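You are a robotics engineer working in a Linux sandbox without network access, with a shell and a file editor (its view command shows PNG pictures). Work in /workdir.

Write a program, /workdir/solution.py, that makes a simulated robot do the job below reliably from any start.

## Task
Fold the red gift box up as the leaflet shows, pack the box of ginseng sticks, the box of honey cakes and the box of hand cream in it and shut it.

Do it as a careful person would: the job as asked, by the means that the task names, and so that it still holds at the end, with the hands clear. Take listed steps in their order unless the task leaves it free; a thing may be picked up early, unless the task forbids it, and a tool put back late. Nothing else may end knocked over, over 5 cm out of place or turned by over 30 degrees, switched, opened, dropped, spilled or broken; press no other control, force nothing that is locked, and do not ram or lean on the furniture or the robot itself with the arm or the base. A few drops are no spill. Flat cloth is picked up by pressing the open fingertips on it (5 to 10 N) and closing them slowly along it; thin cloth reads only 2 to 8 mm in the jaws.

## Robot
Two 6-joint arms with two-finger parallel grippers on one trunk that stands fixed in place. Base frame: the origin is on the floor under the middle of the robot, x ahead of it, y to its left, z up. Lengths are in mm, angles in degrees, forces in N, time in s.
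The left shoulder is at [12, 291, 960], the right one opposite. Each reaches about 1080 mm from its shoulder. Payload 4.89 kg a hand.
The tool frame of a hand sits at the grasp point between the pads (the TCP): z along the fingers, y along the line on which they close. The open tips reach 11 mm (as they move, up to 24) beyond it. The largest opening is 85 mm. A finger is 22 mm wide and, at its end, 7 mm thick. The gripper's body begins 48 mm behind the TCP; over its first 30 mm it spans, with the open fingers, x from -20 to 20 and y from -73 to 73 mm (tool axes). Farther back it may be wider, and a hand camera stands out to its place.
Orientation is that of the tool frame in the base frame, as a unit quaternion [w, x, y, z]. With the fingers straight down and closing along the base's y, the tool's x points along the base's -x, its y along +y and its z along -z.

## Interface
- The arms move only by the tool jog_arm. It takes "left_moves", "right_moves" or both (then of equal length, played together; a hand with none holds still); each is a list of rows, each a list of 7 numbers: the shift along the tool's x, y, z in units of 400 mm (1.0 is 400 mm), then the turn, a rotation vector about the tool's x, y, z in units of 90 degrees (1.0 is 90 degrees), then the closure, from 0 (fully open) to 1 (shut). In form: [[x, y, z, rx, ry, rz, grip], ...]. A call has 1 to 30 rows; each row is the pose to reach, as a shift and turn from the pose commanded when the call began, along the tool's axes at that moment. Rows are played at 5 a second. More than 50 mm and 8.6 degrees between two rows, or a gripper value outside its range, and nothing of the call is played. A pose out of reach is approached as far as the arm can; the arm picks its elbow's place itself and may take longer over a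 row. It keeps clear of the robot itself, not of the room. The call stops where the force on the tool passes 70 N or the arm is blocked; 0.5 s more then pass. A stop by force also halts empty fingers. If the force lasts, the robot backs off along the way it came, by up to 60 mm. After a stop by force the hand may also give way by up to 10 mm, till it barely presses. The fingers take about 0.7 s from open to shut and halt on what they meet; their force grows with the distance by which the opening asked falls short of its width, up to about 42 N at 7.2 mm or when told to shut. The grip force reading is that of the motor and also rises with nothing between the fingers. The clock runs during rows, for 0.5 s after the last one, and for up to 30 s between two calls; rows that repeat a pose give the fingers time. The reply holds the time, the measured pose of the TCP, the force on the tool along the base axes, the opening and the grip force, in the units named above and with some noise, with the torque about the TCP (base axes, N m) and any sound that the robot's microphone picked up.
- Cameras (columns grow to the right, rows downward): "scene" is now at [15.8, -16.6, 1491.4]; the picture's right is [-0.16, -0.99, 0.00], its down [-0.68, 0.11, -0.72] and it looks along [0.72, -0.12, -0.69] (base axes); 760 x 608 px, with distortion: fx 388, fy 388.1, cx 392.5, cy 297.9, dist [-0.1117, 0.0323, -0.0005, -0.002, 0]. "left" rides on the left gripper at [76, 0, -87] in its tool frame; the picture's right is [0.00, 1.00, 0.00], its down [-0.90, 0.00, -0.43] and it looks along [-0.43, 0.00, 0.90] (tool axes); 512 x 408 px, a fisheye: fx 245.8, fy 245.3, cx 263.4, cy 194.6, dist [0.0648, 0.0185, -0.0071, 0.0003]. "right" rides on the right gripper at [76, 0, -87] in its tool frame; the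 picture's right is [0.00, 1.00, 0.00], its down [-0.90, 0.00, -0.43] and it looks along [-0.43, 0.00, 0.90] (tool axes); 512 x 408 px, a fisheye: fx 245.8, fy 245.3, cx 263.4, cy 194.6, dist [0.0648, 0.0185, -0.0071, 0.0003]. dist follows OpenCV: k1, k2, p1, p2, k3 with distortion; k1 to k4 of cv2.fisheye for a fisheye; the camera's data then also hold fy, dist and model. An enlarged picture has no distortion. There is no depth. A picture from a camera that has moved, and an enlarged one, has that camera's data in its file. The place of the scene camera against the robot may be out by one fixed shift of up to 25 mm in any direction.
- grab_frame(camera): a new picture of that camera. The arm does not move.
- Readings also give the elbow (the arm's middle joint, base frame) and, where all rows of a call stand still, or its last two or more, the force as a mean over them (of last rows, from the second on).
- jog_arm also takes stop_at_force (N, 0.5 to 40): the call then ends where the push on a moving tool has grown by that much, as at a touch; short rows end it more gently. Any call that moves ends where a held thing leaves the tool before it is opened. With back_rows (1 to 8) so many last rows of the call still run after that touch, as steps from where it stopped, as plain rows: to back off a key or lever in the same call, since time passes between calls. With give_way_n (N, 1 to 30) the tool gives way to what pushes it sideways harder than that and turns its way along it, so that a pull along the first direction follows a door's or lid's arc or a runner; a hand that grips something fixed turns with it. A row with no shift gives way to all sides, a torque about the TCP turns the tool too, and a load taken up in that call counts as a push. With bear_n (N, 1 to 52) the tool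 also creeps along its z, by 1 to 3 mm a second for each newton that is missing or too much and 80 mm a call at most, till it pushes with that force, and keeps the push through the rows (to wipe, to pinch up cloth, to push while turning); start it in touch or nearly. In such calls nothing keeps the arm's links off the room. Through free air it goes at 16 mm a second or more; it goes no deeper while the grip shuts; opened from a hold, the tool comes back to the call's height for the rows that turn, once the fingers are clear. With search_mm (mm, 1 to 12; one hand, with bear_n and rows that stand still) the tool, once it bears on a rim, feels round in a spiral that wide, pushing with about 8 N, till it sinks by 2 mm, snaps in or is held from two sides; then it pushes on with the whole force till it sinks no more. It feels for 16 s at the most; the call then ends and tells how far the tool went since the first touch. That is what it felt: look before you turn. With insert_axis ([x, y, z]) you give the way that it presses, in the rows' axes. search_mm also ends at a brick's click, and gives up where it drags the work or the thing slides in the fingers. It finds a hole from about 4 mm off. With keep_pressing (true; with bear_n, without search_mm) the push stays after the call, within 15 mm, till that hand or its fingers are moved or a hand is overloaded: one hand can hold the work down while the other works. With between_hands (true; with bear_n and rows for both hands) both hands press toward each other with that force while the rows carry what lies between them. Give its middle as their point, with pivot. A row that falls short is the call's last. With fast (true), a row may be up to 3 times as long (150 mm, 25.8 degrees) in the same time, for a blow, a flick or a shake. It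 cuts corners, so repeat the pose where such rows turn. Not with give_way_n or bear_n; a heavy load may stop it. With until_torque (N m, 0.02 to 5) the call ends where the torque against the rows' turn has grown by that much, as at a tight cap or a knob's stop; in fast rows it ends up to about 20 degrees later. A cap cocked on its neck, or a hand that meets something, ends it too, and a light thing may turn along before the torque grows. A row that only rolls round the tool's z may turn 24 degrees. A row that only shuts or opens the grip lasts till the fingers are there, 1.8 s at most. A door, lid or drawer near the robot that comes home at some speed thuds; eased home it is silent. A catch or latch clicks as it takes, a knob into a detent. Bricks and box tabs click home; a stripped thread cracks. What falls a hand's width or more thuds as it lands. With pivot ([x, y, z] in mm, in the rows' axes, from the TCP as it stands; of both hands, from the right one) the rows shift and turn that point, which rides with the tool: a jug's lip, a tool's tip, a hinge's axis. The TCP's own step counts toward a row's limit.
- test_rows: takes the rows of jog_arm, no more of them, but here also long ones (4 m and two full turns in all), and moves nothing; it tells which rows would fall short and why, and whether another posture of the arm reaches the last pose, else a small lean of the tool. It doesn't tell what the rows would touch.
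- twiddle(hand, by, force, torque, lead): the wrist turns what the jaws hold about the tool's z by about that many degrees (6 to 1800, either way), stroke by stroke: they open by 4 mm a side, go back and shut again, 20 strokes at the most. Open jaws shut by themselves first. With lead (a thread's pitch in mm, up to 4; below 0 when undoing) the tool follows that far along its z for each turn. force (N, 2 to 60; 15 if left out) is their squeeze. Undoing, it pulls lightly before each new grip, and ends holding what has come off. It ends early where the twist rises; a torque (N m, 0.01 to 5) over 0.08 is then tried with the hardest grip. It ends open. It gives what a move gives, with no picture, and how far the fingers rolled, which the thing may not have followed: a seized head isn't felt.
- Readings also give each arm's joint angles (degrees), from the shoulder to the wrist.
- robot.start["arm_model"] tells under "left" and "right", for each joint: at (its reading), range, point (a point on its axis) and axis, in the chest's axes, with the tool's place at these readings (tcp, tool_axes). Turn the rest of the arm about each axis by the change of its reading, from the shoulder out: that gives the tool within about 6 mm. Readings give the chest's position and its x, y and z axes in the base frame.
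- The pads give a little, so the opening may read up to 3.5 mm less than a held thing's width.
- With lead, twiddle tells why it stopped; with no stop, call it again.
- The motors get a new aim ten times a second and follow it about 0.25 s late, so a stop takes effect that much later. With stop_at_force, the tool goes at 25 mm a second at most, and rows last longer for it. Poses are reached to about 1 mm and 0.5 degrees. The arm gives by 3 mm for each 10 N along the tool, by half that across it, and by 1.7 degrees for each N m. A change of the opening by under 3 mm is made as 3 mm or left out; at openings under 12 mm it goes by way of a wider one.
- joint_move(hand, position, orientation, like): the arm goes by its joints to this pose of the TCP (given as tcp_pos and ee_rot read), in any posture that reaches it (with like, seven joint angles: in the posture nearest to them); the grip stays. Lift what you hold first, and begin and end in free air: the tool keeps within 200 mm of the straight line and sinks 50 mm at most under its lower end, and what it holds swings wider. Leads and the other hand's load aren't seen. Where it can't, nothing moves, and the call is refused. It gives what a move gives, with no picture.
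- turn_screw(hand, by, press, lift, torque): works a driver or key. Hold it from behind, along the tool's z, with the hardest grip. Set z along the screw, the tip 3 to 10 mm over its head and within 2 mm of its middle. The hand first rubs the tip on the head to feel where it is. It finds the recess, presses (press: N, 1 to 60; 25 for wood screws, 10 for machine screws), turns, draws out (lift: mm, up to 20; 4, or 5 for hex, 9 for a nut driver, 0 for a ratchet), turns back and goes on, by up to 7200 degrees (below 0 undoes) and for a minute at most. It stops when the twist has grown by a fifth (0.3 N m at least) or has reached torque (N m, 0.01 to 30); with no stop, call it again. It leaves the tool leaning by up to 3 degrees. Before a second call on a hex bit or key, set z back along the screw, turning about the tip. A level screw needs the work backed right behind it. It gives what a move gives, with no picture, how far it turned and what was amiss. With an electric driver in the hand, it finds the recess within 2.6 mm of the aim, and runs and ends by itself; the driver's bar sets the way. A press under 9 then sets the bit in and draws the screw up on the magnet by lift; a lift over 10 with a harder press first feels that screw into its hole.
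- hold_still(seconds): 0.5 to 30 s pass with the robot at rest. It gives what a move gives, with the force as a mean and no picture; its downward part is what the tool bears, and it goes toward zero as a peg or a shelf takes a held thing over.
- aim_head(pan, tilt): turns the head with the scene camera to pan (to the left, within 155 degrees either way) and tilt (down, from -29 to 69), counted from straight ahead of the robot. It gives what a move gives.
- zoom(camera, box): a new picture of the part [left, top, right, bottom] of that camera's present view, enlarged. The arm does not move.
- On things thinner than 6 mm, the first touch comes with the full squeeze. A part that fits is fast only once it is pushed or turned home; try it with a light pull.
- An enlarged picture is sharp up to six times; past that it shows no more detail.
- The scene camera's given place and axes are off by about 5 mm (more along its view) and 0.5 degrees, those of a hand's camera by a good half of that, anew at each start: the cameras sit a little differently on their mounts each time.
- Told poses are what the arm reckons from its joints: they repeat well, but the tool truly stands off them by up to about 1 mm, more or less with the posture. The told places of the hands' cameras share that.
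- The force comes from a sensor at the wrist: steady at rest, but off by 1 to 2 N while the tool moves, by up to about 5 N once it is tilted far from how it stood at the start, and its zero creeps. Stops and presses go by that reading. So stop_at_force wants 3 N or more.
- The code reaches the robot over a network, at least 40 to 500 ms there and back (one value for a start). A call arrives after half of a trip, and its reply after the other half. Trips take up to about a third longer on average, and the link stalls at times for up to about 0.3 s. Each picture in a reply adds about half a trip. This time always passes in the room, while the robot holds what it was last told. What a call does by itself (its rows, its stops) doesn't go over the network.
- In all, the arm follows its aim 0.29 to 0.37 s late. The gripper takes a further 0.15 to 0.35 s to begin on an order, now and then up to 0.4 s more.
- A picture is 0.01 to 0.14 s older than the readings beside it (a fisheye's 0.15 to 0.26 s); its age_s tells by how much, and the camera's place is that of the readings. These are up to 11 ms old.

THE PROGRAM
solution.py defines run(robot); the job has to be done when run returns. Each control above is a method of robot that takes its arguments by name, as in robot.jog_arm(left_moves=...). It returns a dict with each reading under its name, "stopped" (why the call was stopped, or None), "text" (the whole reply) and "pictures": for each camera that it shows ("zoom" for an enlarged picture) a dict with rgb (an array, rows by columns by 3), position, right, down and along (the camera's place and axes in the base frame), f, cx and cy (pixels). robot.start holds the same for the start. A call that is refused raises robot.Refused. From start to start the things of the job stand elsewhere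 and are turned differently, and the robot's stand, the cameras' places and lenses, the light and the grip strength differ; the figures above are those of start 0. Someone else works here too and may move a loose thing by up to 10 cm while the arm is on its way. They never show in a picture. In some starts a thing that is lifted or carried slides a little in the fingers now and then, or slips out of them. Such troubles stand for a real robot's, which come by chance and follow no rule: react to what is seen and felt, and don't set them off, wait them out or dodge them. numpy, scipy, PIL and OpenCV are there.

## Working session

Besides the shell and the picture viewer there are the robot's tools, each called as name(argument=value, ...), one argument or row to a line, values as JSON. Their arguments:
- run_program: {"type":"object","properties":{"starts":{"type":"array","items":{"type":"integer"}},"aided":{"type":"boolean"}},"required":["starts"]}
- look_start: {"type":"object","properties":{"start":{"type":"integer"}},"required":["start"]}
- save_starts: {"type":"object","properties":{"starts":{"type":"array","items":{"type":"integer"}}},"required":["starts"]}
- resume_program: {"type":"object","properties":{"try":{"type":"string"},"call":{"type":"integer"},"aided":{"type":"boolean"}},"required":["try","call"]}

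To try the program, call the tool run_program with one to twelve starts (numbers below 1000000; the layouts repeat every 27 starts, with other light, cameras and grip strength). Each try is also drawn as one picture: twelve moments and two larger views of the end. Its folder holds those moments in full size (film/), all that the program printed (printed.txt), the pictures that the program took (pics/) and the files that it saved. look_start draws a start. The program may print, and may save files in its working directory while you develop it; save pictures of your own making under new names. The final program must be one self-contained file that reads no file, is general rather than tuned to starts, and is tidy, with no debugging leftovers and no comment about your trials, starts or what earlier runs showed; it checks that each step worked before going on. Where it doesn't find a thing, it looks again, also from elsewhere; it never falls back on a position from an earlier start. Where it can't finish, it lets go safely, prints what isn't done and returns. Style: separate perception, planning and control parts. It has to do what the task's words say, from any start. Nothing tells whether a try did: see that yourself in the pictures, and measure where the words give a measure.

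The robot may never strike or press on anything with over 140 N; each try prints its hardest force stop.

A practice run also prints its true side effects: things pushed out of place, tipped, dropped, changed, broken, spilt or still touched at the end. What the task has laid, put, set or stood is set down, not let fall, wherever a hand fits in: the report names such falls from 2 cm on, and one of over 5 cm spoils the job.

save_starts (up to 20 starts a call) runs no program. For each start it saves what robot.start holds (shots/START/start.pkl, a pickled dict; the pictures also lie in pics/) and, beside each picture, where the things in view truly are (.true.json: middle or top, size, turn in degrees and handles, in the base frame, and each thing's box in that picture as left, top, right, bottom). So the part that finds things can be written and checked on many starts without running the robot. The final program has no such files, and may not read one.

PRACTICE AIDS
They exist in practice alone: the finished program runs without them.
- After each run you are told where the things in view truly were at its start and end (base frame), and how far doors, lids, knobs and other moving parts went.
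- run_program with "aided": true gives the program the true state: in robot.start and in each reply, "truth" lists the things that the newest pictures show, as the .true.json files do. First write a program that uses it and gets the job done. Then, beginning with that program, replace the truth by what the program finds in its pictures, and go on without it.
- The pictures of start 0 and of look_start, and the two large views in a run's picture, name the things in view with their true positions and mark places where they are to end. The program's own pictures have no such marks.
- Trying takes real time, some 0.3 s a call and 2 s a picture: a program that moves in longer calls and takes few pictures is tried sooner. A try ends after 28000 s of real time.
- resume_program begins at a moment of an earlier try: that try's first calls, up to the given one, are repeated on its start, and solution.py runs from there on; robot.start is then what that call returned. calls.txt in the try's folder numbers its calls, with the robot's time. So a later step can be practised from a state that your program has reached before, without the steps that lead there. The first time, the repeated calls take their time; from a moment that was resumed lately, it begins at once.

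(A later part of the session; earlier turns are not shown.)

```bash
cd /workdir && cat src/b_see.py
```

```text
# ======================================================================================
# Perception
# ======================================================================================

CAMERAS = ("scene", "left", "right")
CARD_REDNESS = 0.105
HAND_MOUNT_SPREAD = dict.fromkeys(SIDE.values(), [3, 3, 5, 0.4, 0.4, 0.4])


class View:
    """A picture with its camera. `mount` is the camera's error: a shift and a turn in its own axes."""

    def __init__(self, camera, picture, mount):
        self.camera, self.picture = camera, picture
        self.told_axes = unit(np.array([picture[k] for k in ("right", "down", "along")], float))
        self.position, self.axes = self.placed(mount)
        self.rgb = cv2.GaussianBlur(np.asarray(picture["rgb"], np.float32), (0, 0), 0.6)

    def placed(self, mount):
        position = self.picture["position"] + mount[:3] @ self.told_axes
        return position, cv2.Rodrigues(np.radians(mount[3:]))[0] @ self.told_axes

    def project(self, points):
        x, y, z = np.moveaxis((points - self.position) @ self.axes.T, -1, 0)
        data, k = self.picture, self.picture.get("dist")
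        if data.get("model") == "fisheye":
            radius = np.maximum(np.hypot(x, y), 1e-9)
            angle = np.arctan2(radius, z)
            seen = angle < 1.15
            scale = angle * np.polyval([*k[::-1], 1], angle ** 2) / radius
            x, y = x * scale, y * scale
        else:
            x, y = x / np.maximum(z, 1), y / np.maximum(z, 1)
            r2 = x * x + y * y
            seen = (z > 1) & (r2 < 2.5)
            if k is not None and len(k):
                scale = np.polyval([k[4], k[1], k[0], 1], r2)
                x, y = (x * scale + 2 * k[2] * x * y + k[3] * (r2 + 2 * x * x),
                        y * scale + 2 * k[3] * x * y + k[2] * (r2 + 2 * y * y))
        pixels = np.stack([data["cx"] + data["f"] * x, data["cy"] + data.get("fy", data["f"]) * y], -1)
        return np.where(seen[..., None], pixels, -100.0)

    def colours(self, points, image=None):
        """The picture at a two-dimensional array of points; black where they are out of view."""
        pixels = self.project(points).astype(np.float32)
        return cv2.remap(self.rgb if image is None else image, pixels[..., 0], pixels[..., 1], cv2.INTER_LINEAR)


def red_part(rgb):
    """Zero for wood and for grey, and linear in the colour, so blur doesn't shift an edge."""
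    return rgb @ np.float32([0.57, -1, 0.43])


def redness(rgb):
    return red_part(rgb) / (rgb.sum(-1) + 30)


def is_card(rgb):
    return redness(rgb) > CARD_REDNESS


def is_wood(rgb):
    r, g, b = np.moveaxis(rgb, -1, 0)
    return (redness(rgb) < 0.07) & (r > 1.25 * b + 12) & (g > 1.12 * b + 6) & (r > 80)


class Outline:
    """Points along the panels' edges and on their faces, as they lie on the flat blank."""

    def __init__(self, spacing=5.0):
        most = max(len(panel.corners) for panel in PANELS.values())
        self.normals = np.zeros((len(PANELS), most, 2))
        self.offsets = np.ones((len(PANELS), most))
        edges, faces = [], []
        for index, panel in enumerate(PANELS.values()):
            corners = np.array(panel.corners, float)
            for k, (a, b, kind) in enumerate(zip(corners, np.roll(corners, -1, 0), panel.edges)):
                normal = unit(vec(b[1] - a[1], a[0] - b[0]))
                normal *= np.sign(normal @ (a - corners.mean(0)))
                self.normals[index, k], self.offsets[index, k] = normal, normal @ a
                count = 0 if kind == "-" else int(np.linalg.norm(b - a) / spacing)
                edges += [(index, kind == "c", *(a + (b - a) * (j + 1) / (count + 1) + normal * (kind == "f")), *normal)
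                          for j in range(count)]
            low, high = corners.min(0) + 10, corners.max(0) - 5
            faces += [(index, x, y, CARD / 2) for x in np.arange(low[0], high[0], 26)
                      for y in np.arange(low[1], high[1], 26)
                      if (self.normals[index] @ (x, y) < self.offsets[index]).all()]
        edges, faces = np.array(edges), np.array(faces)
        self.panel, self.cut = edges[:, 0].astype(int), edges[:, 1] > 0
        self.point, self.outward = edges[:, 2:4], np.pad(edges[:, 4:], ((0, 0), (0, 1)))
        self.face_panel, self.face_point = faces[:, 0].astype(int), faces[:, 1:]

    def cast(self, placements, eye, points):
        """How far from the eye the rays through the points meet card, and whether that is on a face."""
        rotations, shifts = placements
        start = np.einsum("pji,pj->pi", rotations, eye - shifts)
        rays = unit(points - eye) @ rotations
        near = np.where(start[:, 2] > CARD / 2, CARD, 0.0)
        hits = []
        for level in (near, CARD - near):
            reach = (level - start[:, 2])[:, None] / (rays[..., 2] + 1e-12)
            flat = start[:, None, :2] + reach[..., None] * rays[..., :2]
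            inside = (flat @ self.normals.transpose(0, 2, 1) <= self.offsets[:, None]).all(-1)
            hits.append(np.where(inside & (reach > 0), reach, np.inf).min(0))
        return np.minimum(*hits), np.isfinite(hits[0]) & (hits[0] <= hits[1])


OUTLINE = Outline()


def place_points(placements, panel, points):
    return np.einsum("nij,nj->ni", placements[0][panel], points) + placements[1][panel]


class Edges:
    """The points of the box's edges at which a view should show red giving way to another colour."""

    def __init__(self, view, box):
        placements = rotations, shifts = box.placements()
        panel, cut = OUTLINE.panel, OUTLINE.cut
        face = rotations[panel, :, 2]
        upper = ((view.position - shifts[panel]) * face).sum(1) > CARD / 2
        flat = np.c_[OUTLINE.point, CARD * upper]
        point = place_points(placements, panel, flat)
        outward = np.einsum("nij,nj->ni", rotations[panel], OUTLINE.outward)
        along, ray = np.cross(face, outward), unit(point - view.position)
        across = unit(np.cross(ray, along))
        across *= np.sign((across * outward).sum(1))[:, None]
        distance = np.linalg.norm(point - view.position, axis=1)
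        pixel = np.maximum(distance / view.picture["f"], 0.6)
        steps = np.stack([-1.2 - 1.5 * pixel, 0.3 + 0.2 * pixel, 1.3 * pixel, 4 + 2 * pixel])
        reach, on_face = (a.reshape(4, -1) for a in OUTLINE.cast(
            placements, view.position, (point + steps[..., None] * across).reshape(-1, 3)))
        bare = np.isinf(reach[2:]).all(0)
        keep = ((abs((face * ray).sum(1)) > 0.2) & on_face[0] & (abs(reach[0] - distance) < 5 - 5 * steps[0])
                & (bare | cut & ~on_face[1] & ~on_face[2] & (reach[1:3] > distance - 3).all(0)))
        self.view = view
        self.panel, self.flat, self.point, self.along, self.across, self.pixel, self.bare = (
            a[keep] for a in (panel, flat, point, along, across, pixel, bare))

    def shifts(self, reach):
        """How far outward of each point the nearest such edge lies in the picture; nan for none within reach."""
        if not len(self.point):
            return np.zeros(0)
        reach = np.broadcast_to(reach, self.pixel.shape)
        half = int((2 * reach / self.pixel).max()) + 12
        offsets = np.arange(-half, half + 1) * self.pixel[:, None] / 2
        rgb = self.view.colours(self.point[:, None] + offsets[..., None] * self.across[:, None])
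        red, share, light = red_part(rgb), redness(rgb), rgb.sum(-1)

        def at(values, steps):
            return np.roll(values, -steps, 1)

        drop = at(red, -2) - at(red, 2)
        inside = at(share, -4)
        outside = np.min([at(share, k) for k in range(1, 6)], 0)
        gripper = (at(share, 11) < 0.07) & (at(light, 11) < 0.8 * at(light, -4))
        found = ((drop >= at(drop, -1)) & (drop > at(drop, 1)) & (drop > 0.22 * at(red, -4)) & ~gripper
                 & (inside > CARD_REDNESS) & (outside < 0.65 * inside) & (abs(offsets) <= reach[:, None]))
        best = np.arange(len(drop)), np.where(found, abs(offsets), np.inf).argmin(1)
        before, peak, after = at(drop, -1)[best], drop[best], at(drop, 1)[best]
        fraction = (after - before) / np.maximum(4 * peak - 2 * before - 2 * after, 1e-6)
        return np.where(found.any(1), offsets[best] + fraction * self.pixel / 2, np.nan)

    def weights(self):
        """Points that crowd together in the picture share their vote."""
        rays = self.point - self.view.position
        apart = np.sqrt(np.maximum(2 - 2 * unit(rays) @ unit(rays).T, 0)) * np.linalg.norm(rays, axis=1)
        return 1 / np.maximum(1 - apart / 5, 0).sum(0)

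    def contradicted(self):
        """Points with wood where the card should be, or card where there should be none."""
        if not len(self.point):
            return np.zeros(0, bool)
        offsets = (2.5 + 1.5 * self.pixel)[:, None] * vec(-1, 1)
        rgb = self.view.colours(self.point[:, None] + offsets[..., None] * self.across[:, None])
        return is_wood(rgb[:, 0]) | self.bare & is_card(rgb[:, 1])


def support(views, box):
    """How many edge points the views confirm, and how many they contradict."""
    edges = [Edges(view, box) for view in views]
    return (sum(np.isfinite(e.shifts(1.5 + e.pixel / 2)).sum() for e in edges),
            sum(e.contradicted().sum() for e in edges))


def search_box(view, box, reach, step, turns):
    """The best match of the box's shape to the red in the view, on a grid of places round `box`."""
    evidence = cv2.GaussianBlur(is_card(view.rgb) - 0.7 * is_wood(view.rgb).astype(np.float32), (0, 0), 1.5)
    edges = Edges(view, box)
    faces = box.from_base(place_points(box.placements(), OUTLINE.face_panel, OUTLINE.face_point))
    ring = box.from_base((edges.point + 14 * edges.across)[edges.bare][::4])
    points, signs = np.vstack([faces, ring]), np.r_[np.ones(len(faces)), -np.ones(len(ring))]
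    grid = np.arange(-reach, reach + 1, step)
    shifts = np.array([(x, y, 0.0) for x in grid for y in grid])
    scores = np.array([view.colours(replace(box, yaw=box.yaw + t).to_base(points) + shifts[:, None], evidence) @ signs
                       for t in turns])
    t, s = np.unravel_index(scores.argmax(), scores.shape)
    return replace(box, origin=box.origin + shifts[s], yaw=wrap(box.yaw + turns[t]))


def scan_fold(views, box, name, low, high, step=2.5):
    """The fold angle in a range that explains most edges; where the views can't tell, the one that `box` has."""
    carried = {name}
    for other, panel in PANELS.items():
        if panel.parent in carried:
            carried.add(other)
    moves = np.array([panel in carried for panel in PANELS])
    hinge, axis = vec(*PANELS[name].hinge, 0), PANELS[name].axis

    def score(angle):
        total = -0.1 * min(abs(angle - box.folds[name]), 50)
        for view in views:
            edges = Edges(view, box.folded({name: angle}))
            radius = np.linalg.norm(np.cross(edges.flat - hinge, axis), axis=1)
            slack = 2 + np.radians(step) * radius * moves[edges.panel]
            merit = np.nan_to_num(1 - (edges.shifts(slack) / slack) ** 2) - 0.5 * edges.contradicted()
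            total += merit @ edges.weights()
        return total

    return max(np.arange(low, high + step, step), key=score)


def fit_box(views, box, mounts, fold_spread, height_spread=0.0, mount_spread=None, reaches=(10, 5, 3, 2.5)):
    """Robust least squares on the edges. What is given a spread is fitted along with the box's place.
    Returns the box and the cameras' mounts."""
    mount_spread = mount_spread or {}
    names, cameras = list(fold_spread), list(mount_spread)
    spread = np.concatenate([[30, 30, height_spread + 1e-6, 10], list(fold_spread.values()), *mount_spread.values()])

    def state(p):
        folds = {name: box.folds[name] + d for name, d in zip(names, p[4:])}
        errors = {camera: mounts[camera] + d for camera, d in zip(cameras, p[4 + len(names):].reshape(-1, 6))}
        return Box(box.origin + p[:3], box.yaw + p[3], {**box.folds, **folds}), {**mounts, **errors}

    def residuals(p, matches):
        fitted, errors = state(p)
        placements, parts = fitted.placements(), []
        for view, panel, flat, plane, pixel in matches:
            position, axes = view.placed(errors[view.camera])
            parts.append((((place_points(placements, panel, flat) - position) @ axes.T) * plane).sum(1) / pixel)
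        return np.concatenate(parts)

    p = np.zeros(len(spread))
    for reach in reaches:
        fitted, errors = state(p)
        matches = []
        for view in views:
            view.position, view.axes = view.placed(errors[view.camera])
            edges = Edges(view, fitted)
            shifts = edges.shifts(reach)
            ok = np.isfinite(shifts)
            rays = edges.point[ok] + shifts[ok, None] * edges.across[ok] - view.position
            planes = unit(np.cross(rays, edges.along[ok])) @ view.axes.T
            matches.append((view, edges.panel[ok], edges.flat[ok], planes, np.hypot(edges.pixel[ok], 0.7)))
        error = residuals(p, matches)
        slopes = np.stack([(residuals(p + d, matches) - error) / 0.01 for d in np.eye(len(p)) * 0.01], 1)
        step = np.zeros(len(p))
        for scale in (reach, reach / 2, reach / 4, reach / 4):
            weighted = slopes.T / (1 + ((error + slopes @ step) / scale) ** 2) / 4
            step = -np.linalg.solve(weighted @ slopes + np.diag(spread ** -2.0), weighted @ error + p / spread ** 2)
        p += step
    fitted, errors = state(p)
    for view in views:
        view.position, view.axes = view.placed(errors[view.camera])
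    return fitted, errors


class Tones:
    """The hue, saturation and brightness of each pixel, taken against the table in the same picture."""

    def __init__(self, rgb):
        red, green, blue = np.moveaxis(np.log(rgb + 4), -1, 0)
        tone, wood = np.stack([red - green, blue - green, green], -1), is_wood(rgb)
        if wood.any():
            tone -= np.median(tone[wood & (green >= np.median(green[wood]))], 0)
        self.hue = np.degrees(np.arctan2(tone[..., 1], tone[..., 0]))
        self.saturation, self.brightness = np.hypot(tone[..., 0], tone[..., 1]), tone[..., 2]

    def of(self, good, saturation, brightness=-0.7):
        return (abs(wrap(self.hue - good.hue)) < 22) & (self.saturation > saturation) & (self.brightness > brightness)


def plane_grid(middle, reach, step):
    x, y = np.meshgrid(*[np.arange(-reach, reach + step, step)] * 2)
    return middle + np.stack([x, y, 0 * x], -1)


def patches(mask, step):
    """The outlines of a mask's patches, with specks left out and print filled in."""
    mask = np.uint8(mask)
    for operation, size in ((cv2.MORPH_OPEN, 3), (cv2.MORPH_CLOSE, 14), (cv2.MORPH_OPEN, 10)):
        brush = cv2.getStructuringElement(cv2.MORPH_ELLIPSE, (int(size / step) | 1,) * 2)
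        mask = cv2.morphologyEx(mask, operation, brush)
    return cv2.findContours(mask, cv2.RETR_EXTERNAL, cv2.CHAIN_APPROX_NONE)[0]


def find_good(view, good, middle, reach):
    """The spot of the patch that best has the good's hue and size, on the level of `middle`; or None."""
    step = max(reach / 200, 1.0)
    points = plane_grid(middle, reach, step)
    tones = Tones(view.colours(points))
    best, least = None, 0.3 + reach / 2500
    for contour in (c for level in (0.08, 0.12, 0.17, 0.23, 0.3) for c in patches(tones.of(good, level), step)):
        centre, size, angle = cv2.minAreaRect(contour)
        heading = angle if size[0] > size[1] else angle + 90
        centre = points[0, 0] + step * vec(*centre, 0)
        eye = view.position - centre
        flank = eye * (1, 1, 0) * GOOD_HEIGHT / (eye[2] + GOOD_HEIGHT)
        expected = vec(good.length, good.width) + abs(flank @ turn(Z, heading))[:2]
        misfit = (abs(step * (vec(max(size), min(size)) + 1) - expected).sum() / 100
                  + 1 - cv2.contourArea(cv2.convexHull(contour)) / max(size[0] * size[1], 1))
        if misfit < least:
            best, least = Spot(centre - flank / 2, heading), misfit
    return best


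def share_in_box(view, good, box, height):
    """How much of the good's top shows inside the box, on the level of `height`."""
    points = plane_grid(height * Z, 200, 2)
    inside = (abs(points[..., 0]) < 90) & (abs(points[..., 1]) < WALL_Y)
    return 4 * (Tones(view.colours(box.to_base(points))).of(good, 0.12, -1.2) & inside).sum() / good.length / good.width


def table_share(view, middle, points):
    """For each point, the share of its surroundings that shows table top or card."""
    grid = plane_grid(middle, 300, 5)
    rgb = view.colours(grid)
    tones = Tones(rgb)
    solid = is_card(rgb) | (tones.brightness > -0.45) & (tones.saturation < 0.25)
    return [solid[np.linalg.norm(grid - point, axis=-1) < 50].mean() for point in points]


class Eyes:
    """Takes the pictures, and keeps the cameras' errors as measured on the flat blank."""

    def __init__(self, robot):
        self.robot = robot
        self.mounts = {camera: np.zeros(6) for camera in CAMERAS}
        self.calibrated = False
        self.scene = None

    def view(self, camera):
        picture = self.robot.grab_frame(camera=camera)["pictures"][camera]
        if camera == "scene":
            self.scene = picture
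        return View(camera, picture, self.mounts[camera])

    def aim(self, point):
        x, y, z = point - self.scene["position"]
        self.robot.aim_head(pan=np.degrees(np.arctan2(y, x)), tilt=np.degrees(np.arctan2(-z, np.hypot(x, y))))
        return self.view("scene")

    def close_up(self, points):
        """An enlarged part of the scene camera's view that holds the points."""
        pixels = View("scene", self.scene, self.mounts["scene"]).project(np.reshape(points, (-1, 3)))
        size = vec(*np.shape(self.scene["rgb"])[1::-1])
        low, high = pixels.min(0) - 15, pixels.max(0) + 15
        half = size / 2 * np.clip(((high - low) / size).max(), 1 / 6, 1)
        centre = np.clip((low + high) / 2, half, size - half)
        reply = self.robot.zoom(camera="scene", box=[int(round(v)) for v in (*(centre - half), *(centre + half))])
        return View("scene", reply["pictures"]["zoom"], self.mounts["scene"])

    def box_views(self, box):
        views = [self.view(camera) for camera in SIDE.values()]
        corners = place_points(box.placements(), OUTLINE.panel, np.pad(OUTLINE.point, ((0, 0), (0, 1))))
        return views + [self.close_up(corners)] if self.calibrated else views

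    def find_blank(self, expected):
        """The rough place of the flat blank, from the head; it turns if the blank isn't in view."""
        for offset in (None, 0, -350, 350):
            view = self.view("scene") if offset is None else self.aim(expected + offset * Y)
            box = search_box(view, Box(expected, 0), 350, 25, np.arange(-180, 180, 10))
            box = search_box(view, box, 24, 6, np.arange(-8, 9, 2))
            faces = place_points(box.placements(), OUTLINE.face_panel, OUTLINE.face_point)
            if is_card(view.colours(faces[None])).mean() > 0.55:
                return box, view
        raise Mishap("the flat blank is nowhere to be seen")

    def calibrate(self, box, views):
        """Fits the errors of all cameras to the flat blank, seen by the hands from several sides."""
        box, self.mounts = fit_box(views, box, self.mounts, {}, 0, HAND_MOUNT_SPREAD)
        scene = self.close_up(plane_grid(box.to_base(vec(0, 90, 0)), 240, 240))
        apparent = search_box(scene, search_box(scene, box, 72, 6, [-2, 0, 2]), 6, 2, [-1, 0, 1])
        self.mounts["scene"] = self.mounts["scene"] + np.r_[scene.told_axes @ (box.origin - apparent.origin), 0, 0, 0]
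        spread = {**dict.fromkeys(SIDE.values(), [2, 2, 2, 0.3, 0.3, 0.3]), "scene": [20, 20, 20, 0.6, 0.6, 0.6]}
        box, self.mounts = fit_box(views + [scene], box, self.mounts, {}, 0, spread)
        self.calibrated = True
        return box

    def track(self, box, doubts):
        """The box as it is now. `doubts` gives a range for each fold that may be far from what `box` has."""
        views = self.box_views(box)
        spread = {name: 3 if abs(angle) > 5 else 1 for name, angle in box.folds.items() if name != "floor"}
        unknown = (0, {}) if self.calibrated else (3, HAND_MOUNT_SPREAD)
        for start in (box, *views[::-1]):
            if isinstance(start, View):
                start = search_box(start, box, 132, 12, np.arange(-32, 33, 4))
                start = search_box(views[-1], start, 12, 3, np.arange(-4, 5, 2)) if self.calibrated else start
            found = fit_box(views, start, self.mounts, spread, *unknown)[0]
            for name, (low, high) in doubts.items():
                found = found.folded({name: scan_fold(views, found, name, low, high)})
            if doubts:
                found = fit_box(views, found, self.mounts, spread, *unknown, reaches=(4, 2.5))[0]
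            confirmed, contradicted = support(views, found)
            if confirmed > 60 + 5 * contradicted:
                return found
        raise Mishap("the gift box can't be made out")

    def spot_from_head(self, good, middle, reach):
        spot = find_good(self.close_up(plane_grid(middle, reach * 0.8, reach * 0.8)), good, middle, reach)
        return spot and (find_good(self.close_up(plane_grid(spot.middle, 120, 120)), good, spot.middle, 160) or spot)

    def spot_from_hand(self, hand, good, middle):
        return find_good(self.view(SIDE[hand]), good, middle, 200)

    def sees_in_box(self, good, box, height, hand=None):
        view = self.view(SIDE[hand]) if hand else self.close_up(plane_grid(box.origin + 40 * Z, 150, 150))
        return share_in_box(view, good, box, height) > 0.2

    def sees_past(self, hand, points):
        """Whether the hand's camera finds no card at most of the points."""
        return is_card(self.view(SIDE[hand]).colours(points[None])).mean() < 0.5
```

```bash
cd /workdir && cat src/c_plan.py
```

```text
# ======================================================================================
# Planning: the poses of the hands, in the box frame
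# ======================================================================================

FULL_GAP = 85.0
PAD_HALF_WIDTH, PAD_THICKNESS = 11.0, 7.0
WORKPLACE = vec(585, 60, 0)     # here both arms reach the box from all sides
WORKPLACE_YAW = -90.0
TURNING_PLACE = vec(570, 5, 0)


class Pose(NamedTuple):
    """The point between the ends of the fingertips, the tool's axes as columns, and the opening."""
    tip: np.ndarray
    axes: np.ndarray
    gap: float

    @property
    def tcp(self):
        return self.tip - self.axes[:, 2] * tip_reach(self.gap)

    def at(self, x, y, z):
        return self._replace(tip=vec(x, y, z))

    def level(self, z):
        return self.at(*self.tip[:2], z)

    def moved(self, x=0.0, y=0.0, z=0.0):
        return self._replace(tip=self.tip + (x, y, z))

    def backed(self, distance):
        return self._replace(tip=self.tip - distance * self.axes[:, 2])

    def opened(self, gap):
        return self._replace(gap=gap)

    def in_base(self, frame):
        return Pose(frame.to_base(self.tip), frame.axes @ self.axes, self.gap)

    def in_frame(self, frame):
        return Pose(frame.from_base(self.tip), frame.axes.T @ self.axes, self.gap)


def tip_reach(gap):
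    """How far the fingertips stand beyond the TCP."""
    return np.sqrt(57.5 ** 2 - (gap / 2 - 5.7) ** 2) - 33


def upright(heading, lean=0.0, towards=0.0):
    """Fingers down with the camera on the side `heading`; the wrist leans to the side `towards`."""
    return turn(direction(towards + 90), lean) @ turn(Z, heading) @ np.diag([1.0, -1, -1])


def slanted(lean, towards):
    return sind(lean) * direction(towards) + cosd(lean) * Z


def aimed(shaft, closing, camera):
    """Tool axes from the line from tip to wrist, the rough closing line and the rough side of the camera."""
    z = -unit(np.asarray(shaft, float))
    y = unit(closing - z * (z @ closing))
    y *= np.sign(np.cross(y, z) @ camera)
    return np.stack([np.cross(y, z), y, z], 1)


def pad_at(point, axes, gap, outward):
    """Open fingers; the end of the pad that lies towards `outward` is at the point."""
    return Pose(point - axes[:, 1] * np.sign(axes[:, 1] @ outward) * gap / 2, axes, gap)


def end_at(point, normal, axes):
    """Shut fingers; their end touches a plane through the point from the side of its normal."""
    margin = PAD_THICKNESS * abs(normal @ axes[:, 1]) + PAD_HALF_WIDTH * abs(normal @ axes[:, 0])
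    return Pose(point + normal * margin, axes, 0.0)


def standing_at(point, axes, gap):
    """The lowest corner of the fingertips is level with the point."""
    drop = PAD_HALF_WIDTH * abs(axes[2, 0]) + (gap / 2 + PAD_THICKNESS) * abs(axes[2, 1])
    return Pose(point + drop * Z, axes, gap)


def arc(pose_at, start, end, step):
    return [pose_at(angle) for angle in np.linspace(start, end, int(np.ceil(abs(end - start) / step)) + 1)[1:]]


def outward_of(side):
    return 90 - 90 * side


def watch_pose(hand):
    """Beside the box, with the camera on it and the arm out of the head's view."""
    return Pose(vec(hand * 270, -40, 165), upright(-90, 30, outward_of(hand)), 50.0)


def low_watch_pose(hand):
    """The camera looks along the top of the box."""
    return Pose(vec(hand * 200, 0, 60), upright(-90, 55, outward_of(hand)), 50.0)


def overview_pose(hand):
    return Pose(vec(hand * 120, 0, 150), upright(-90), 0.0)


def calibration_pose(hand):
    return Pose(vec(hand * 130, 90, 170), upright(45 if hand == RIGHT else -200), FULL_GAP)


class Arm:
    """The kinematics of one arm, to tell what it reaches."""

    def __init__(self, model, chest):
        moving = [k for k, (low, high) in enumerate(model["range"]) if high > low]
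        self.rest, self.limits, self.points, self.axes = (
            np.array(model[key], float)[moving] for key in ("at", "range", "point", "axis"))
        self.points, self.axes = self.points + chest, unit(self.axes)
        self.tcp, self.tool = np.add(model["tcp"], chest), np.transpose(model["tool_axes"])

    def forward(self, joints):
        rotation, shift, points, axes = np.eye(3), np.zeros(3), [], []
        for point, axis, angle in zip(self.points, self.axes, joints - self.rest):
            points.append(rotation @ point + shift)
            axes.append(rotation @ axis)
            swing = turn(axis, angle)
            rotation, shift = rotation @ swing, rotation @ (point - swing @ point) + shift
        return rotation @ self.tcp + shift, rotation @ self.tool, np.array(points), np.array(axes)

    def reaches(self, pose, margin=12.0):
        """Whether the arm gets to a pose in the base frame, and could still stretch by the margin."""
        goal = pose.tcp + margin * unit((pose.tcp - self.points[0]) * (1, 1, 0))
        joints = self.rest.copy()
        for _ in range(60):
            tcp, tool, points, axes = self.forward(joints)
            error = np.r_[goal - tcp, 300 * cv2.Rodrigues(pose.axes @ tool.T)[0].ravel()]
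            if np.linalg.norm(error) < 1:
                return True
            jacobian = np.vstack([np.cross(axes, tcp - points).T, 300 * axes.T])
            step = np.degrees(jacobian.T @ np.linalg.solve(jacobian @ jacobian.T + 25 * np.eye(6), error))
            joints = np.clip(joints + step * min(1, 15 / abs(step).max()), *(self.limits + (4, -4)).T)
        return False


# --- Sliding the blank: a shut hand stands in each of two opposite corners of its outline.

def cage_pose(hand, diagonal, height, slack=1.0):
    return Pose(vec(hand * (156 + slack), hand * diagonal * (71.5 + slack), height), upright(-90), 0.0)


def slide_way(box):
    """The blank's places on its way to the workplace; it turns where the lid has room to swing."""
    floor = box.origin * Z
    stations = [(box.origin, box.yaw), (TURNING_PLACE + floor, box.yaw),
                (TURNING_PLACE + floor, min(box.yaw, -65)), (WORKPLACE + floor, WORKPLACE_YAW)]
    if np.linalg.norm(box.origin - stations[-1][0]) < 50 and box.yaw < -70:
        del stations[1:3]
    way = []
    for (here, yaw), (there, next_yaw) in zip(stations, stations[1:]):
        count = int(max(np.linalg.norm(there - here) / 6, abs(next_yaw - yaw) / 1.8)) + 1
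        way += [Box(here + (there - here) * k / count, yaw + (next_yaw - yaw) * k / count) for k in range(1, count + 1)]
    return way


# --- Holding the box while the other hand folds.

class Hold(NamedTuple):
    """Open fingertips that press the card on the table, and the height at which the hand comes over."""
    hand: int
    pose: Pose
    force: float
    clearance: float


class Pinch(NamedTuple):
    """Fingers round a finished side wall."""
    hand: int
    pose: Pose


def hold_at(hand, x, y, axes, gap, force, clearance):
    return Hold(hand, standing_at(vec(x, y, CARD), axes, gap), force, clearance)


HOLD_FOR_CREASE = hold_at(LEFT, 15, 20, upright(-90, 22, 110), 85, 30, 80)
HOLD_TO_TIP = hold_at(LEFT, -20, -112, upright(-90), 60, 12, 80)
HOLD_FOR_LID = hold_at(LEFT, 5, 0, upright(-90, 24, -120), 85, 25, 60)
HOLD_FOR_FRONT = hold_at(LEFT, -50, 29, upright(-90), 70, 28, 40)
HOLD_FOR_BACK = hold_at(LEFT, -195, 0, upright(180, 15, 180), 85, 28, 130)
HOLD_ASTRIDE = {hand: hold_at(hand, hand * 92, -2, turn(X, 6) @ upright(-90, 1.5, outward_of(-hand)), 54, 30, 130)
                for hand in SIDE}
HOLD_ON_RIM = Hold(RIGHT, standing_at(vec(92, -40, RIM_Z), upright(-90, 40, 0), 0), 12, 130)
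PINCH = {hand: Pinch(hand, Pose(vec(hand * 95, -27, 60), upright(-90, 20, -90), 34.0)) for hand in SIDE}


# --- Front and back walls with their ears. A crease keeps about six tenths of the angle at which
# it is held for some seconds, so each is bent well past the square.

def wall_inward(wall, angle):
    return vec(0, -wall * sind(angle), cosd(angle))


def wall_point(wall, angle, radius, inward=0.0, x=0.0):
    return (vec(x, wall * (WALL_Y + radius * cosd(angle)), CARD / 2 + radius * sind(angle))
            + inward * wall_inward(wall, angle))


def front_edge_pose(angle, squeeze):
    """A pad pressed on the front wall's edge, which it lifts by friction."""
    return pad_at(wall_point(FRONT, angle, 75.5 - squeeze, -1.2, 26), upright(0, 7, -90), 36, -Y)


def under_wing_pose(angle):
    """A finger under the lid's right wing, which raises the lid and the back wall together."""
    radius, gap = np.interp(angle, [90, 125], [138, 100]), np.interp(angle, [110, 145], [50, 35])
    lean = np.interp(angle, [2.5, 6, 10, 15, 40, 90, 160], [55, 65, 73, 77, 74, 65, 63])
    x = np.interp(angle, [2.5, 6, 10, 15], [128, 122, 110, 97])
    inward = wall_inward(BACK, angle)
    axes = aimed(slanted(lean, 0), inward, vec(cosd(lean) * sind(angle), -cosd(angle), -sind(lean) * sind(angle)))
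    return pad_at(wall_point(BACK, angle, radius, -CARD / 2, x), axes, gap, -inward)


def front_push_pose(angle, gap=30.0):
    shaft = slanted(np.interp(angle, [35, 90, 150, 170], [54, 42, 30, 28]),
                    np.interp(angle, [35, 90, 150], [-52, -50, -52]))
    axes = aimed(shaft, wall_inward(FRONT, min(angle, 75)), X)
    corner = PAD_HALF_WIDTH * abs(axes[:, 0] @ wall_inward(FRONT, angle)) * (angle > 30)
    return pad_at(wall_point(FRONT, angle, 62, -CARD / 2 - corner, 62), axes, gap, -Y - Z)


def front_release_pose(angle):
    return front_push_pose(angle, np.interp(angle, [90, 120], [55, 30]))


def back_push_pose(angle):
    def between(*values):
        return np.interp(angle, [40, 90, 105, 120, 136, 172], values)

    outward, up = -wall_inward(BACK, angle), vec(0, cosd(angle), sind(angle))
    steepness, sweep = between(0, 4, 14, 28, 46, 72), between(38, 28, 30, 33, 36, 20)
    shaft = cosd(steepness) * (cosd(sweep) * X + sind(sweep) * up) + sind(steepness) * outward
    share = between(0, 0, 0, 0.3, 0.7, 1)
    axes = aimed(shaft, np.cross(shaft, (1 - share) * outward + share * Y), vec(0, -1, 0.3))
    point = wall_point(BACK, angle, between(125, 125, 118, 98, 62, 62), -CARD / 2, between(122, 118, 84, 70, 62, 50))
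    return end_at(point, outward, axes)


def from_side(side, wall, lean, swing):
    return aimed(slanted(lean, swing) * (side, wall, 1), Z, -Y)


def ear_push_pose(side, wall, angle):
    def point(outside):
        return wall_point(wall, 88, 14, 36 * sind(angle) - outside * cosd(angle),
                          side * (EAR_X + 36 * cosd(angle) + outside * sind(angle)))

    axes = from_side(side, wall, 52, np.interp(angle, [0, 90, 130, 165], [8, 4, -8, -21]))
    return end_at(point(CARD / 2), point(1) - point(0), axes)


def wall_push_pose(side, wall, angle):
    return end_at(wall_point(wall, angle, 48, -CARD / 2, side * 80), -wall_inward(wall, angle),
                  from_side(side, wall, 62, 8))


# --- Side walls.

def side_axes(side, lean, forward=6.0):
    return turn(X, forward) @ upright(-90, lean, outward_of(side))


def side_edge_pose(side, angle, squeeze):
    """A pad pressed on the inner wall's edge, which it lifts by friction."""
    radius = 77 - squeeze
    point = vec(side * (177 + radius * cosd(angle) + 1.2 * sind(angle)), 0,
                CARD / 2 + radius * sind(angle) - 1.2 * cosd(angle))
    return pad_at(point, side_axes(side, 7 + 0.9 * angle, min(0.3 * angle, 6)), 36, side * X)


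def side_lift_pose(side, angle):
    """The same pad, now under the inner wall, turning both walls about the outer one's hinge."""
    radius = np.interp(angle, [20, 45], [121, 126])
    point = vec(side * (SIDE_X + radius * cosd(angle)), 0, CARD / 2 + radius * sind(angle))
    return pad_at(point, side_axes(side, np.interp(angle, [45, 100], [45, 25])), 36, side * X)


def inner_wall_point(side, outer, bend, length, outside):
    """A point on the inner wall, which is bent against the outer one at both edges of the strip between them."""
    reach = 75 * direction(outer) + 6.8 * direction(outer + bend / 2) + length * direction(outer + bend)
    x, z, _ = reach + outside * direction(outer + bend - 90)
    return vec(side * (SIDE_X + x), 0, CARD / 2 + z)


def side_raise_pose(side, bend, outer):
    """The back of the inner finger behind both walls."""
    lean = np.interp(outer, [45, 100], [45, 35])
    point = inner_wall_point(side, outer, bend, 46, 0) + PAD_THICKNESS * vec(side * cosd(lean), 0, -sind(lean))
    return pad_at(point, side_axes(side, lean), 70, -side * X)


def side_catch_pose(side, outer):
    """For an inner wall that is bent over already: the outer finger raises the outer wall."""
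    point = vec(side * (SIDE_X + 62 * cosd(outer) + 2 * sind(outer)), 0, CARD / 2 + 62 * sind(outer) - 2 * cosd(outer))
    return pad_at(point, side_axes(side, np.interp(outer, [40, 90], [55, 25])), FULL_GAP, side * X)


def side_tuck_pose(side, bend):
    """The inner finger takes the inner wall over and down; the other one backs the outer wall."""
    lean = np.interp(bend, [30, 60, 90, 110, 150, 180], [33, 25, 20, 17, 6, 0])
    point = inner_wall_point(side, 90, bend, 54, CARD / 2 + PAD_THICKNESS * max(0, cosd(bend + lean)))
    return pad_at(point, side_axes(side, lean), min(70, (SIDE_X + 2 - side * point[0]) / cosd(lean)), -side * X)


def side_seat_pose(side, height, gap, lean=0.0):
    return Pose(vec(side * (95 - lean / 3), 0, height), side_axes(side, lean), gap)


# --- The lid with its wings and its flap.

OVER_LID = 300.0
BESIDE_LID = Pose(vec(-230, -20, OVER_LID), upright(180), 36.0)
BEHIND_BOX = end_at(vec(10, WALL_Y + CARD / 2, 35), Y, from_side(RIGHT, BACK, 58, 45))
WAY_BEHIND_BOX = [BEHIND_BOX.moved(170, 20, 50), BEHIND_BOX.moved(30, 20, 10), BEHIND_BOX]
LID_GIVE = 8.0          # how far the lid leans while the flap is being bent
FLAP_INSIDE = 70.0      # the lid's angle at which the flap's end is well under the rim


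def wing_push_pose(side, angle):
    """The front finger pushes the wing; from the square on, the other one backs the lid."""
    point = vec(side * (WING_X + 48 * cosd(angle) + 1.5 * sind(angle)),
                WALL_Y - 48 * sind(angle) + 1.5 * cosd(angle) + np.interp(angle, [80, 100], [7, 0]), RIM_Z + 62)
    swing = np.interp(angle, [0, 70], [20, 0])
    axes = aimed(slanted(60, swing) * (side, 1, 1), direction(swing + 90) * (side, 1, 1), -Z)
    gap = np.interp(angle, [80, 95], [56, WALL_Y + 2.5 - point[1]])
    return pad_at(point + axes[:, 0] * PAD_HALF_WIDTH, axes, gap, -Y)


def along_lid(angle, length, outside=0.0):
    return vec(0, outside * cosd(angle) - length * sind(angle), length * cosd(angle) + outside * sind(angle))


def lid_point(lid, radius, outside=0.0):
    return vec(0, WALL_Y, RIM_Z) + along_lid(lid, radius, outside)


def flap_point(lid, flap, radius, outside=0.0):
    return lid_point(lid, LID_LENGTH) + along_lid(lid + flap, radius, outside)


def fork_pose(flap):
    """The flap lies loosely between the fingers, which turn it like a fork."""
    return Pose(flap_point(0, flap, 34) - 25 * X, upright(180, flap, -90), 7.0)


def flap_push_pose(rest, flap):
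    """From their angles at rest the lid gives way a little, while the finger slides in from the flap's end."""
    lid, radius = (np.interp(flap - rest["flap"], [0, 25], ends) for ends in ([rest["lid"], LID_GIVE], [60, 46]))
    point = flap_point(lid, flap, radius, CARD / 2) + Y * np.interp(lid + flap, [75, 90], [7, 0])
    axes = upright(180, np.interp(flap, [70, 110], [0, -12]), -90)
    return pad_at(point, axes, np.interp(flap, [80, 110], [FULL_GAP, 62]), -Y)


def straddle_pose(lid):
    """One finger on the flap and one on the lid keep the flap bent in while the lid comes down."""
    flap = np.interp(lid, [LID_GIVE, 20, 60, FLAP_INSIDE], [110, 114, 114, 107])
    front = flap_point(lid, flap, np.interp(lid, [58, FLAP_INSIDE], [46, 30]), CARD / 2)
    back = lid_point(lid, 72, CARD / 2)
    span = back - front
    return Pose((front + back) / 2, upright(180, np.degrees(np.arctan2(span[2], span[1])), -90), np.linalg.norm(span))


def lid_push_pose(lid):
    """With the flap's end inside the box the front finger lets go, and the other one shuts the lid."""
    start, share = straddle_pose(FLAP_INSIDE), np.interp(lid - FLAP_INSIDE, [0, 6], [1, 0])
    lean = share * np.degrees(np.arcsin(abs(start.axes[2, 1])))
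    return pad_at(lid_point(lid, 72, CARD / 2), upright(180, lean, -90), FULL_GAP + share * (start.gap - FULL_GAP), Y)


def lid_lift_pose(flap, lid):
    """A finger under the flap's left end opens the lid again."""
    point = flap_point(lid, flap, 35, -CARD / 2) - 68 * X
    return end_at(point, -along_lid(lid + flap, 0, 1), aimed(slanted(80, 180), along_lid(lid + flap, 1), Y + Z))


def over_far_corner(hand):
    """Points that a shut lid leaves free."""
    return np.array([lid_point(90, radius, 7.5) - hand * 82 * X for radius in range(94, 112, 2)])


# --- The goods. The gripper is too wide to go deep into the box, so it takes a good by its near
# end and sets the far end down first.

GRIP_INSET = 16.0
SQUEEZE = 8.0
LOWEST_TIP = 43.0
STEEPEST_IN_BOX = 22.0
ASIDE = Pose(vec(430, -60, 200), upright(0), 60.0)
OVER_BOX = Pose(vec(-30, -25, 170), upright(0, 15, 180), FULL_GAP)
BESIDE_TRAY = Spot(vec(330, 180, GOOD_HEIGHT), 50.0)
GOODS_SEARCH = [vec(370, -370, 0), vec(130, -230, 0)]     # from the workplace, in the base frame


def survey_pose(point):
    """The right hand's camera looks down on the point."""
    return Pose((point - 130 * direction(75)) * (1, 1, 0) + 200 * Z, upright(75, 32, 255), FULL_GAP)


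class Grasp(NamedTuple):
    """The good's middle and heading; the hand's pitch, and its skew and roll against the good."""
    good: Good
    middle: np.ndarray
    heading: float
    pitch: float
    skew: float = 0.0
    roll: float = 0.0

    @property
    def by_far_end(self):
        return self.pitch < 0

    @property
    def lever(self):
        return 1.5 * GRIP_INSET if self.by_far_end else self.good.length - GRIP_INSET - 0.2 * abs(self.skew)

    def pose(self, closure=0.0):
        """A skew hand swings the good round its far end as it shuts."""
        line, width = self.heading + self.skew, self.good.width
        far_end = self.middle * (1, 1, 0) + direction(self.heading) * self.good.length / 2
        point = far_end - self.lever * direction(self.heading + closure * self.skew) + (TRAY_FLOOR + 2) * Z
        gap = np.interp(closure, [0, 1], [min(FULL_GAP, width + 22 + 0.6 * abs(self.skew)), width - SQUEEZE])
        return standing_at(point, turn(direction(line), self.roll) @ upright(line, self.pitch, line + 180), gap)

    def hover(self):
        return self.pose().moved(*(90 * Z - (0 if self.by_far_end else 40) * direction(self.heading + self.skew)))


def square_grasp(box, good, spot, pitch):
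    return Grasp(good, box.from_base(spot.middle), (spot.heading - box.yaw + 75) % 180 - 75, pitch)


def distance_from_box(pose):
    """Between the hand's shaft and the open box with its wings, as seen from above."""
    return min(np.linalg.norm(np.maximum(abs(pose.backed(length).tip[:2]) - (152, 62), 0)) for length in (0, 60, 120))


def plan_grasp(arm, box, good, spot):
    """The plainest grasp within reach: square to the good if possible, else turned towards the arm.
    A good that has fallen beside the box is taken by its far end."""
    grasps = [square_grasp(box, good, spot, pitch) for pitch in range(16, 35, 3)]
    if distance_from_box(grasps[0].hover()) < 50:
        grasp = grasps[0]._replace(pitch=-12)
        if distance_from_box(grasp.pose()) < 40:
            raise Mishap(f"the {good.name} lies too close to the gift box")
        return grasp
    stretch = grasps[0].middle - box.from_base(arm.points[0])
    off_line = wrap(np.degrees(np.arctan2(stretch[1], stretch[0])) - grasps[0].heading)
    grasps += [grasps[0]._replace(pitch=40, skew=share * np.clip(off_line, -35, 35), roll=share * np.clip(off_line, -10, 10))
               for share in np.linspace(0.05, 1, 12)]
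    for grasp in grasps:
        if all(arm.reaches(grasp.pose().moved(z=z).in_base(box)) for z in (0, 25)):
            return grasp
    raise Mishap(f"the {good.name} is out of reach")


def release_pose(grasp, layer):
    """The good's far end just over the stack."""
    held, stack = grasp.pose(1), CARD + layer * GOOD_HEIGHT
    over = held.tip[2] - TRAY_FLOOR
    dip = max(np.degrees(np.arcsin(max(0, LOWEST_TIP - stack - over - 4) / grasp.lever)), grasp.pitch - STEEPEST_IN_BOX)
    tip = vec(grasp.good.length / 2 - grasp.lever, -4, stack + 3.3 + over * cosd(dip) + grasp.lever * sind(dip))
    return Pose(tip, turn(X, 5) @ upright(0, grasp.pitch - dip, 180), held.gap)


def carry_way(grasp):
    """Low over the table, round the lid's right wing and over the side wall."""
    def pose(x, y, z, heading, roll=0):
        return Pose(vec(x, y, z), turn(X, roll) @ upright(heading, grasp.pitch, heading + 180), grasp.pose(1).gap)

    return [pose(290, 140, 45, 40), pose(245, 30, 60, 35), pose(190, -10, 115, 10, 5), pose(-15, -10, 115, 0, 5)]
```

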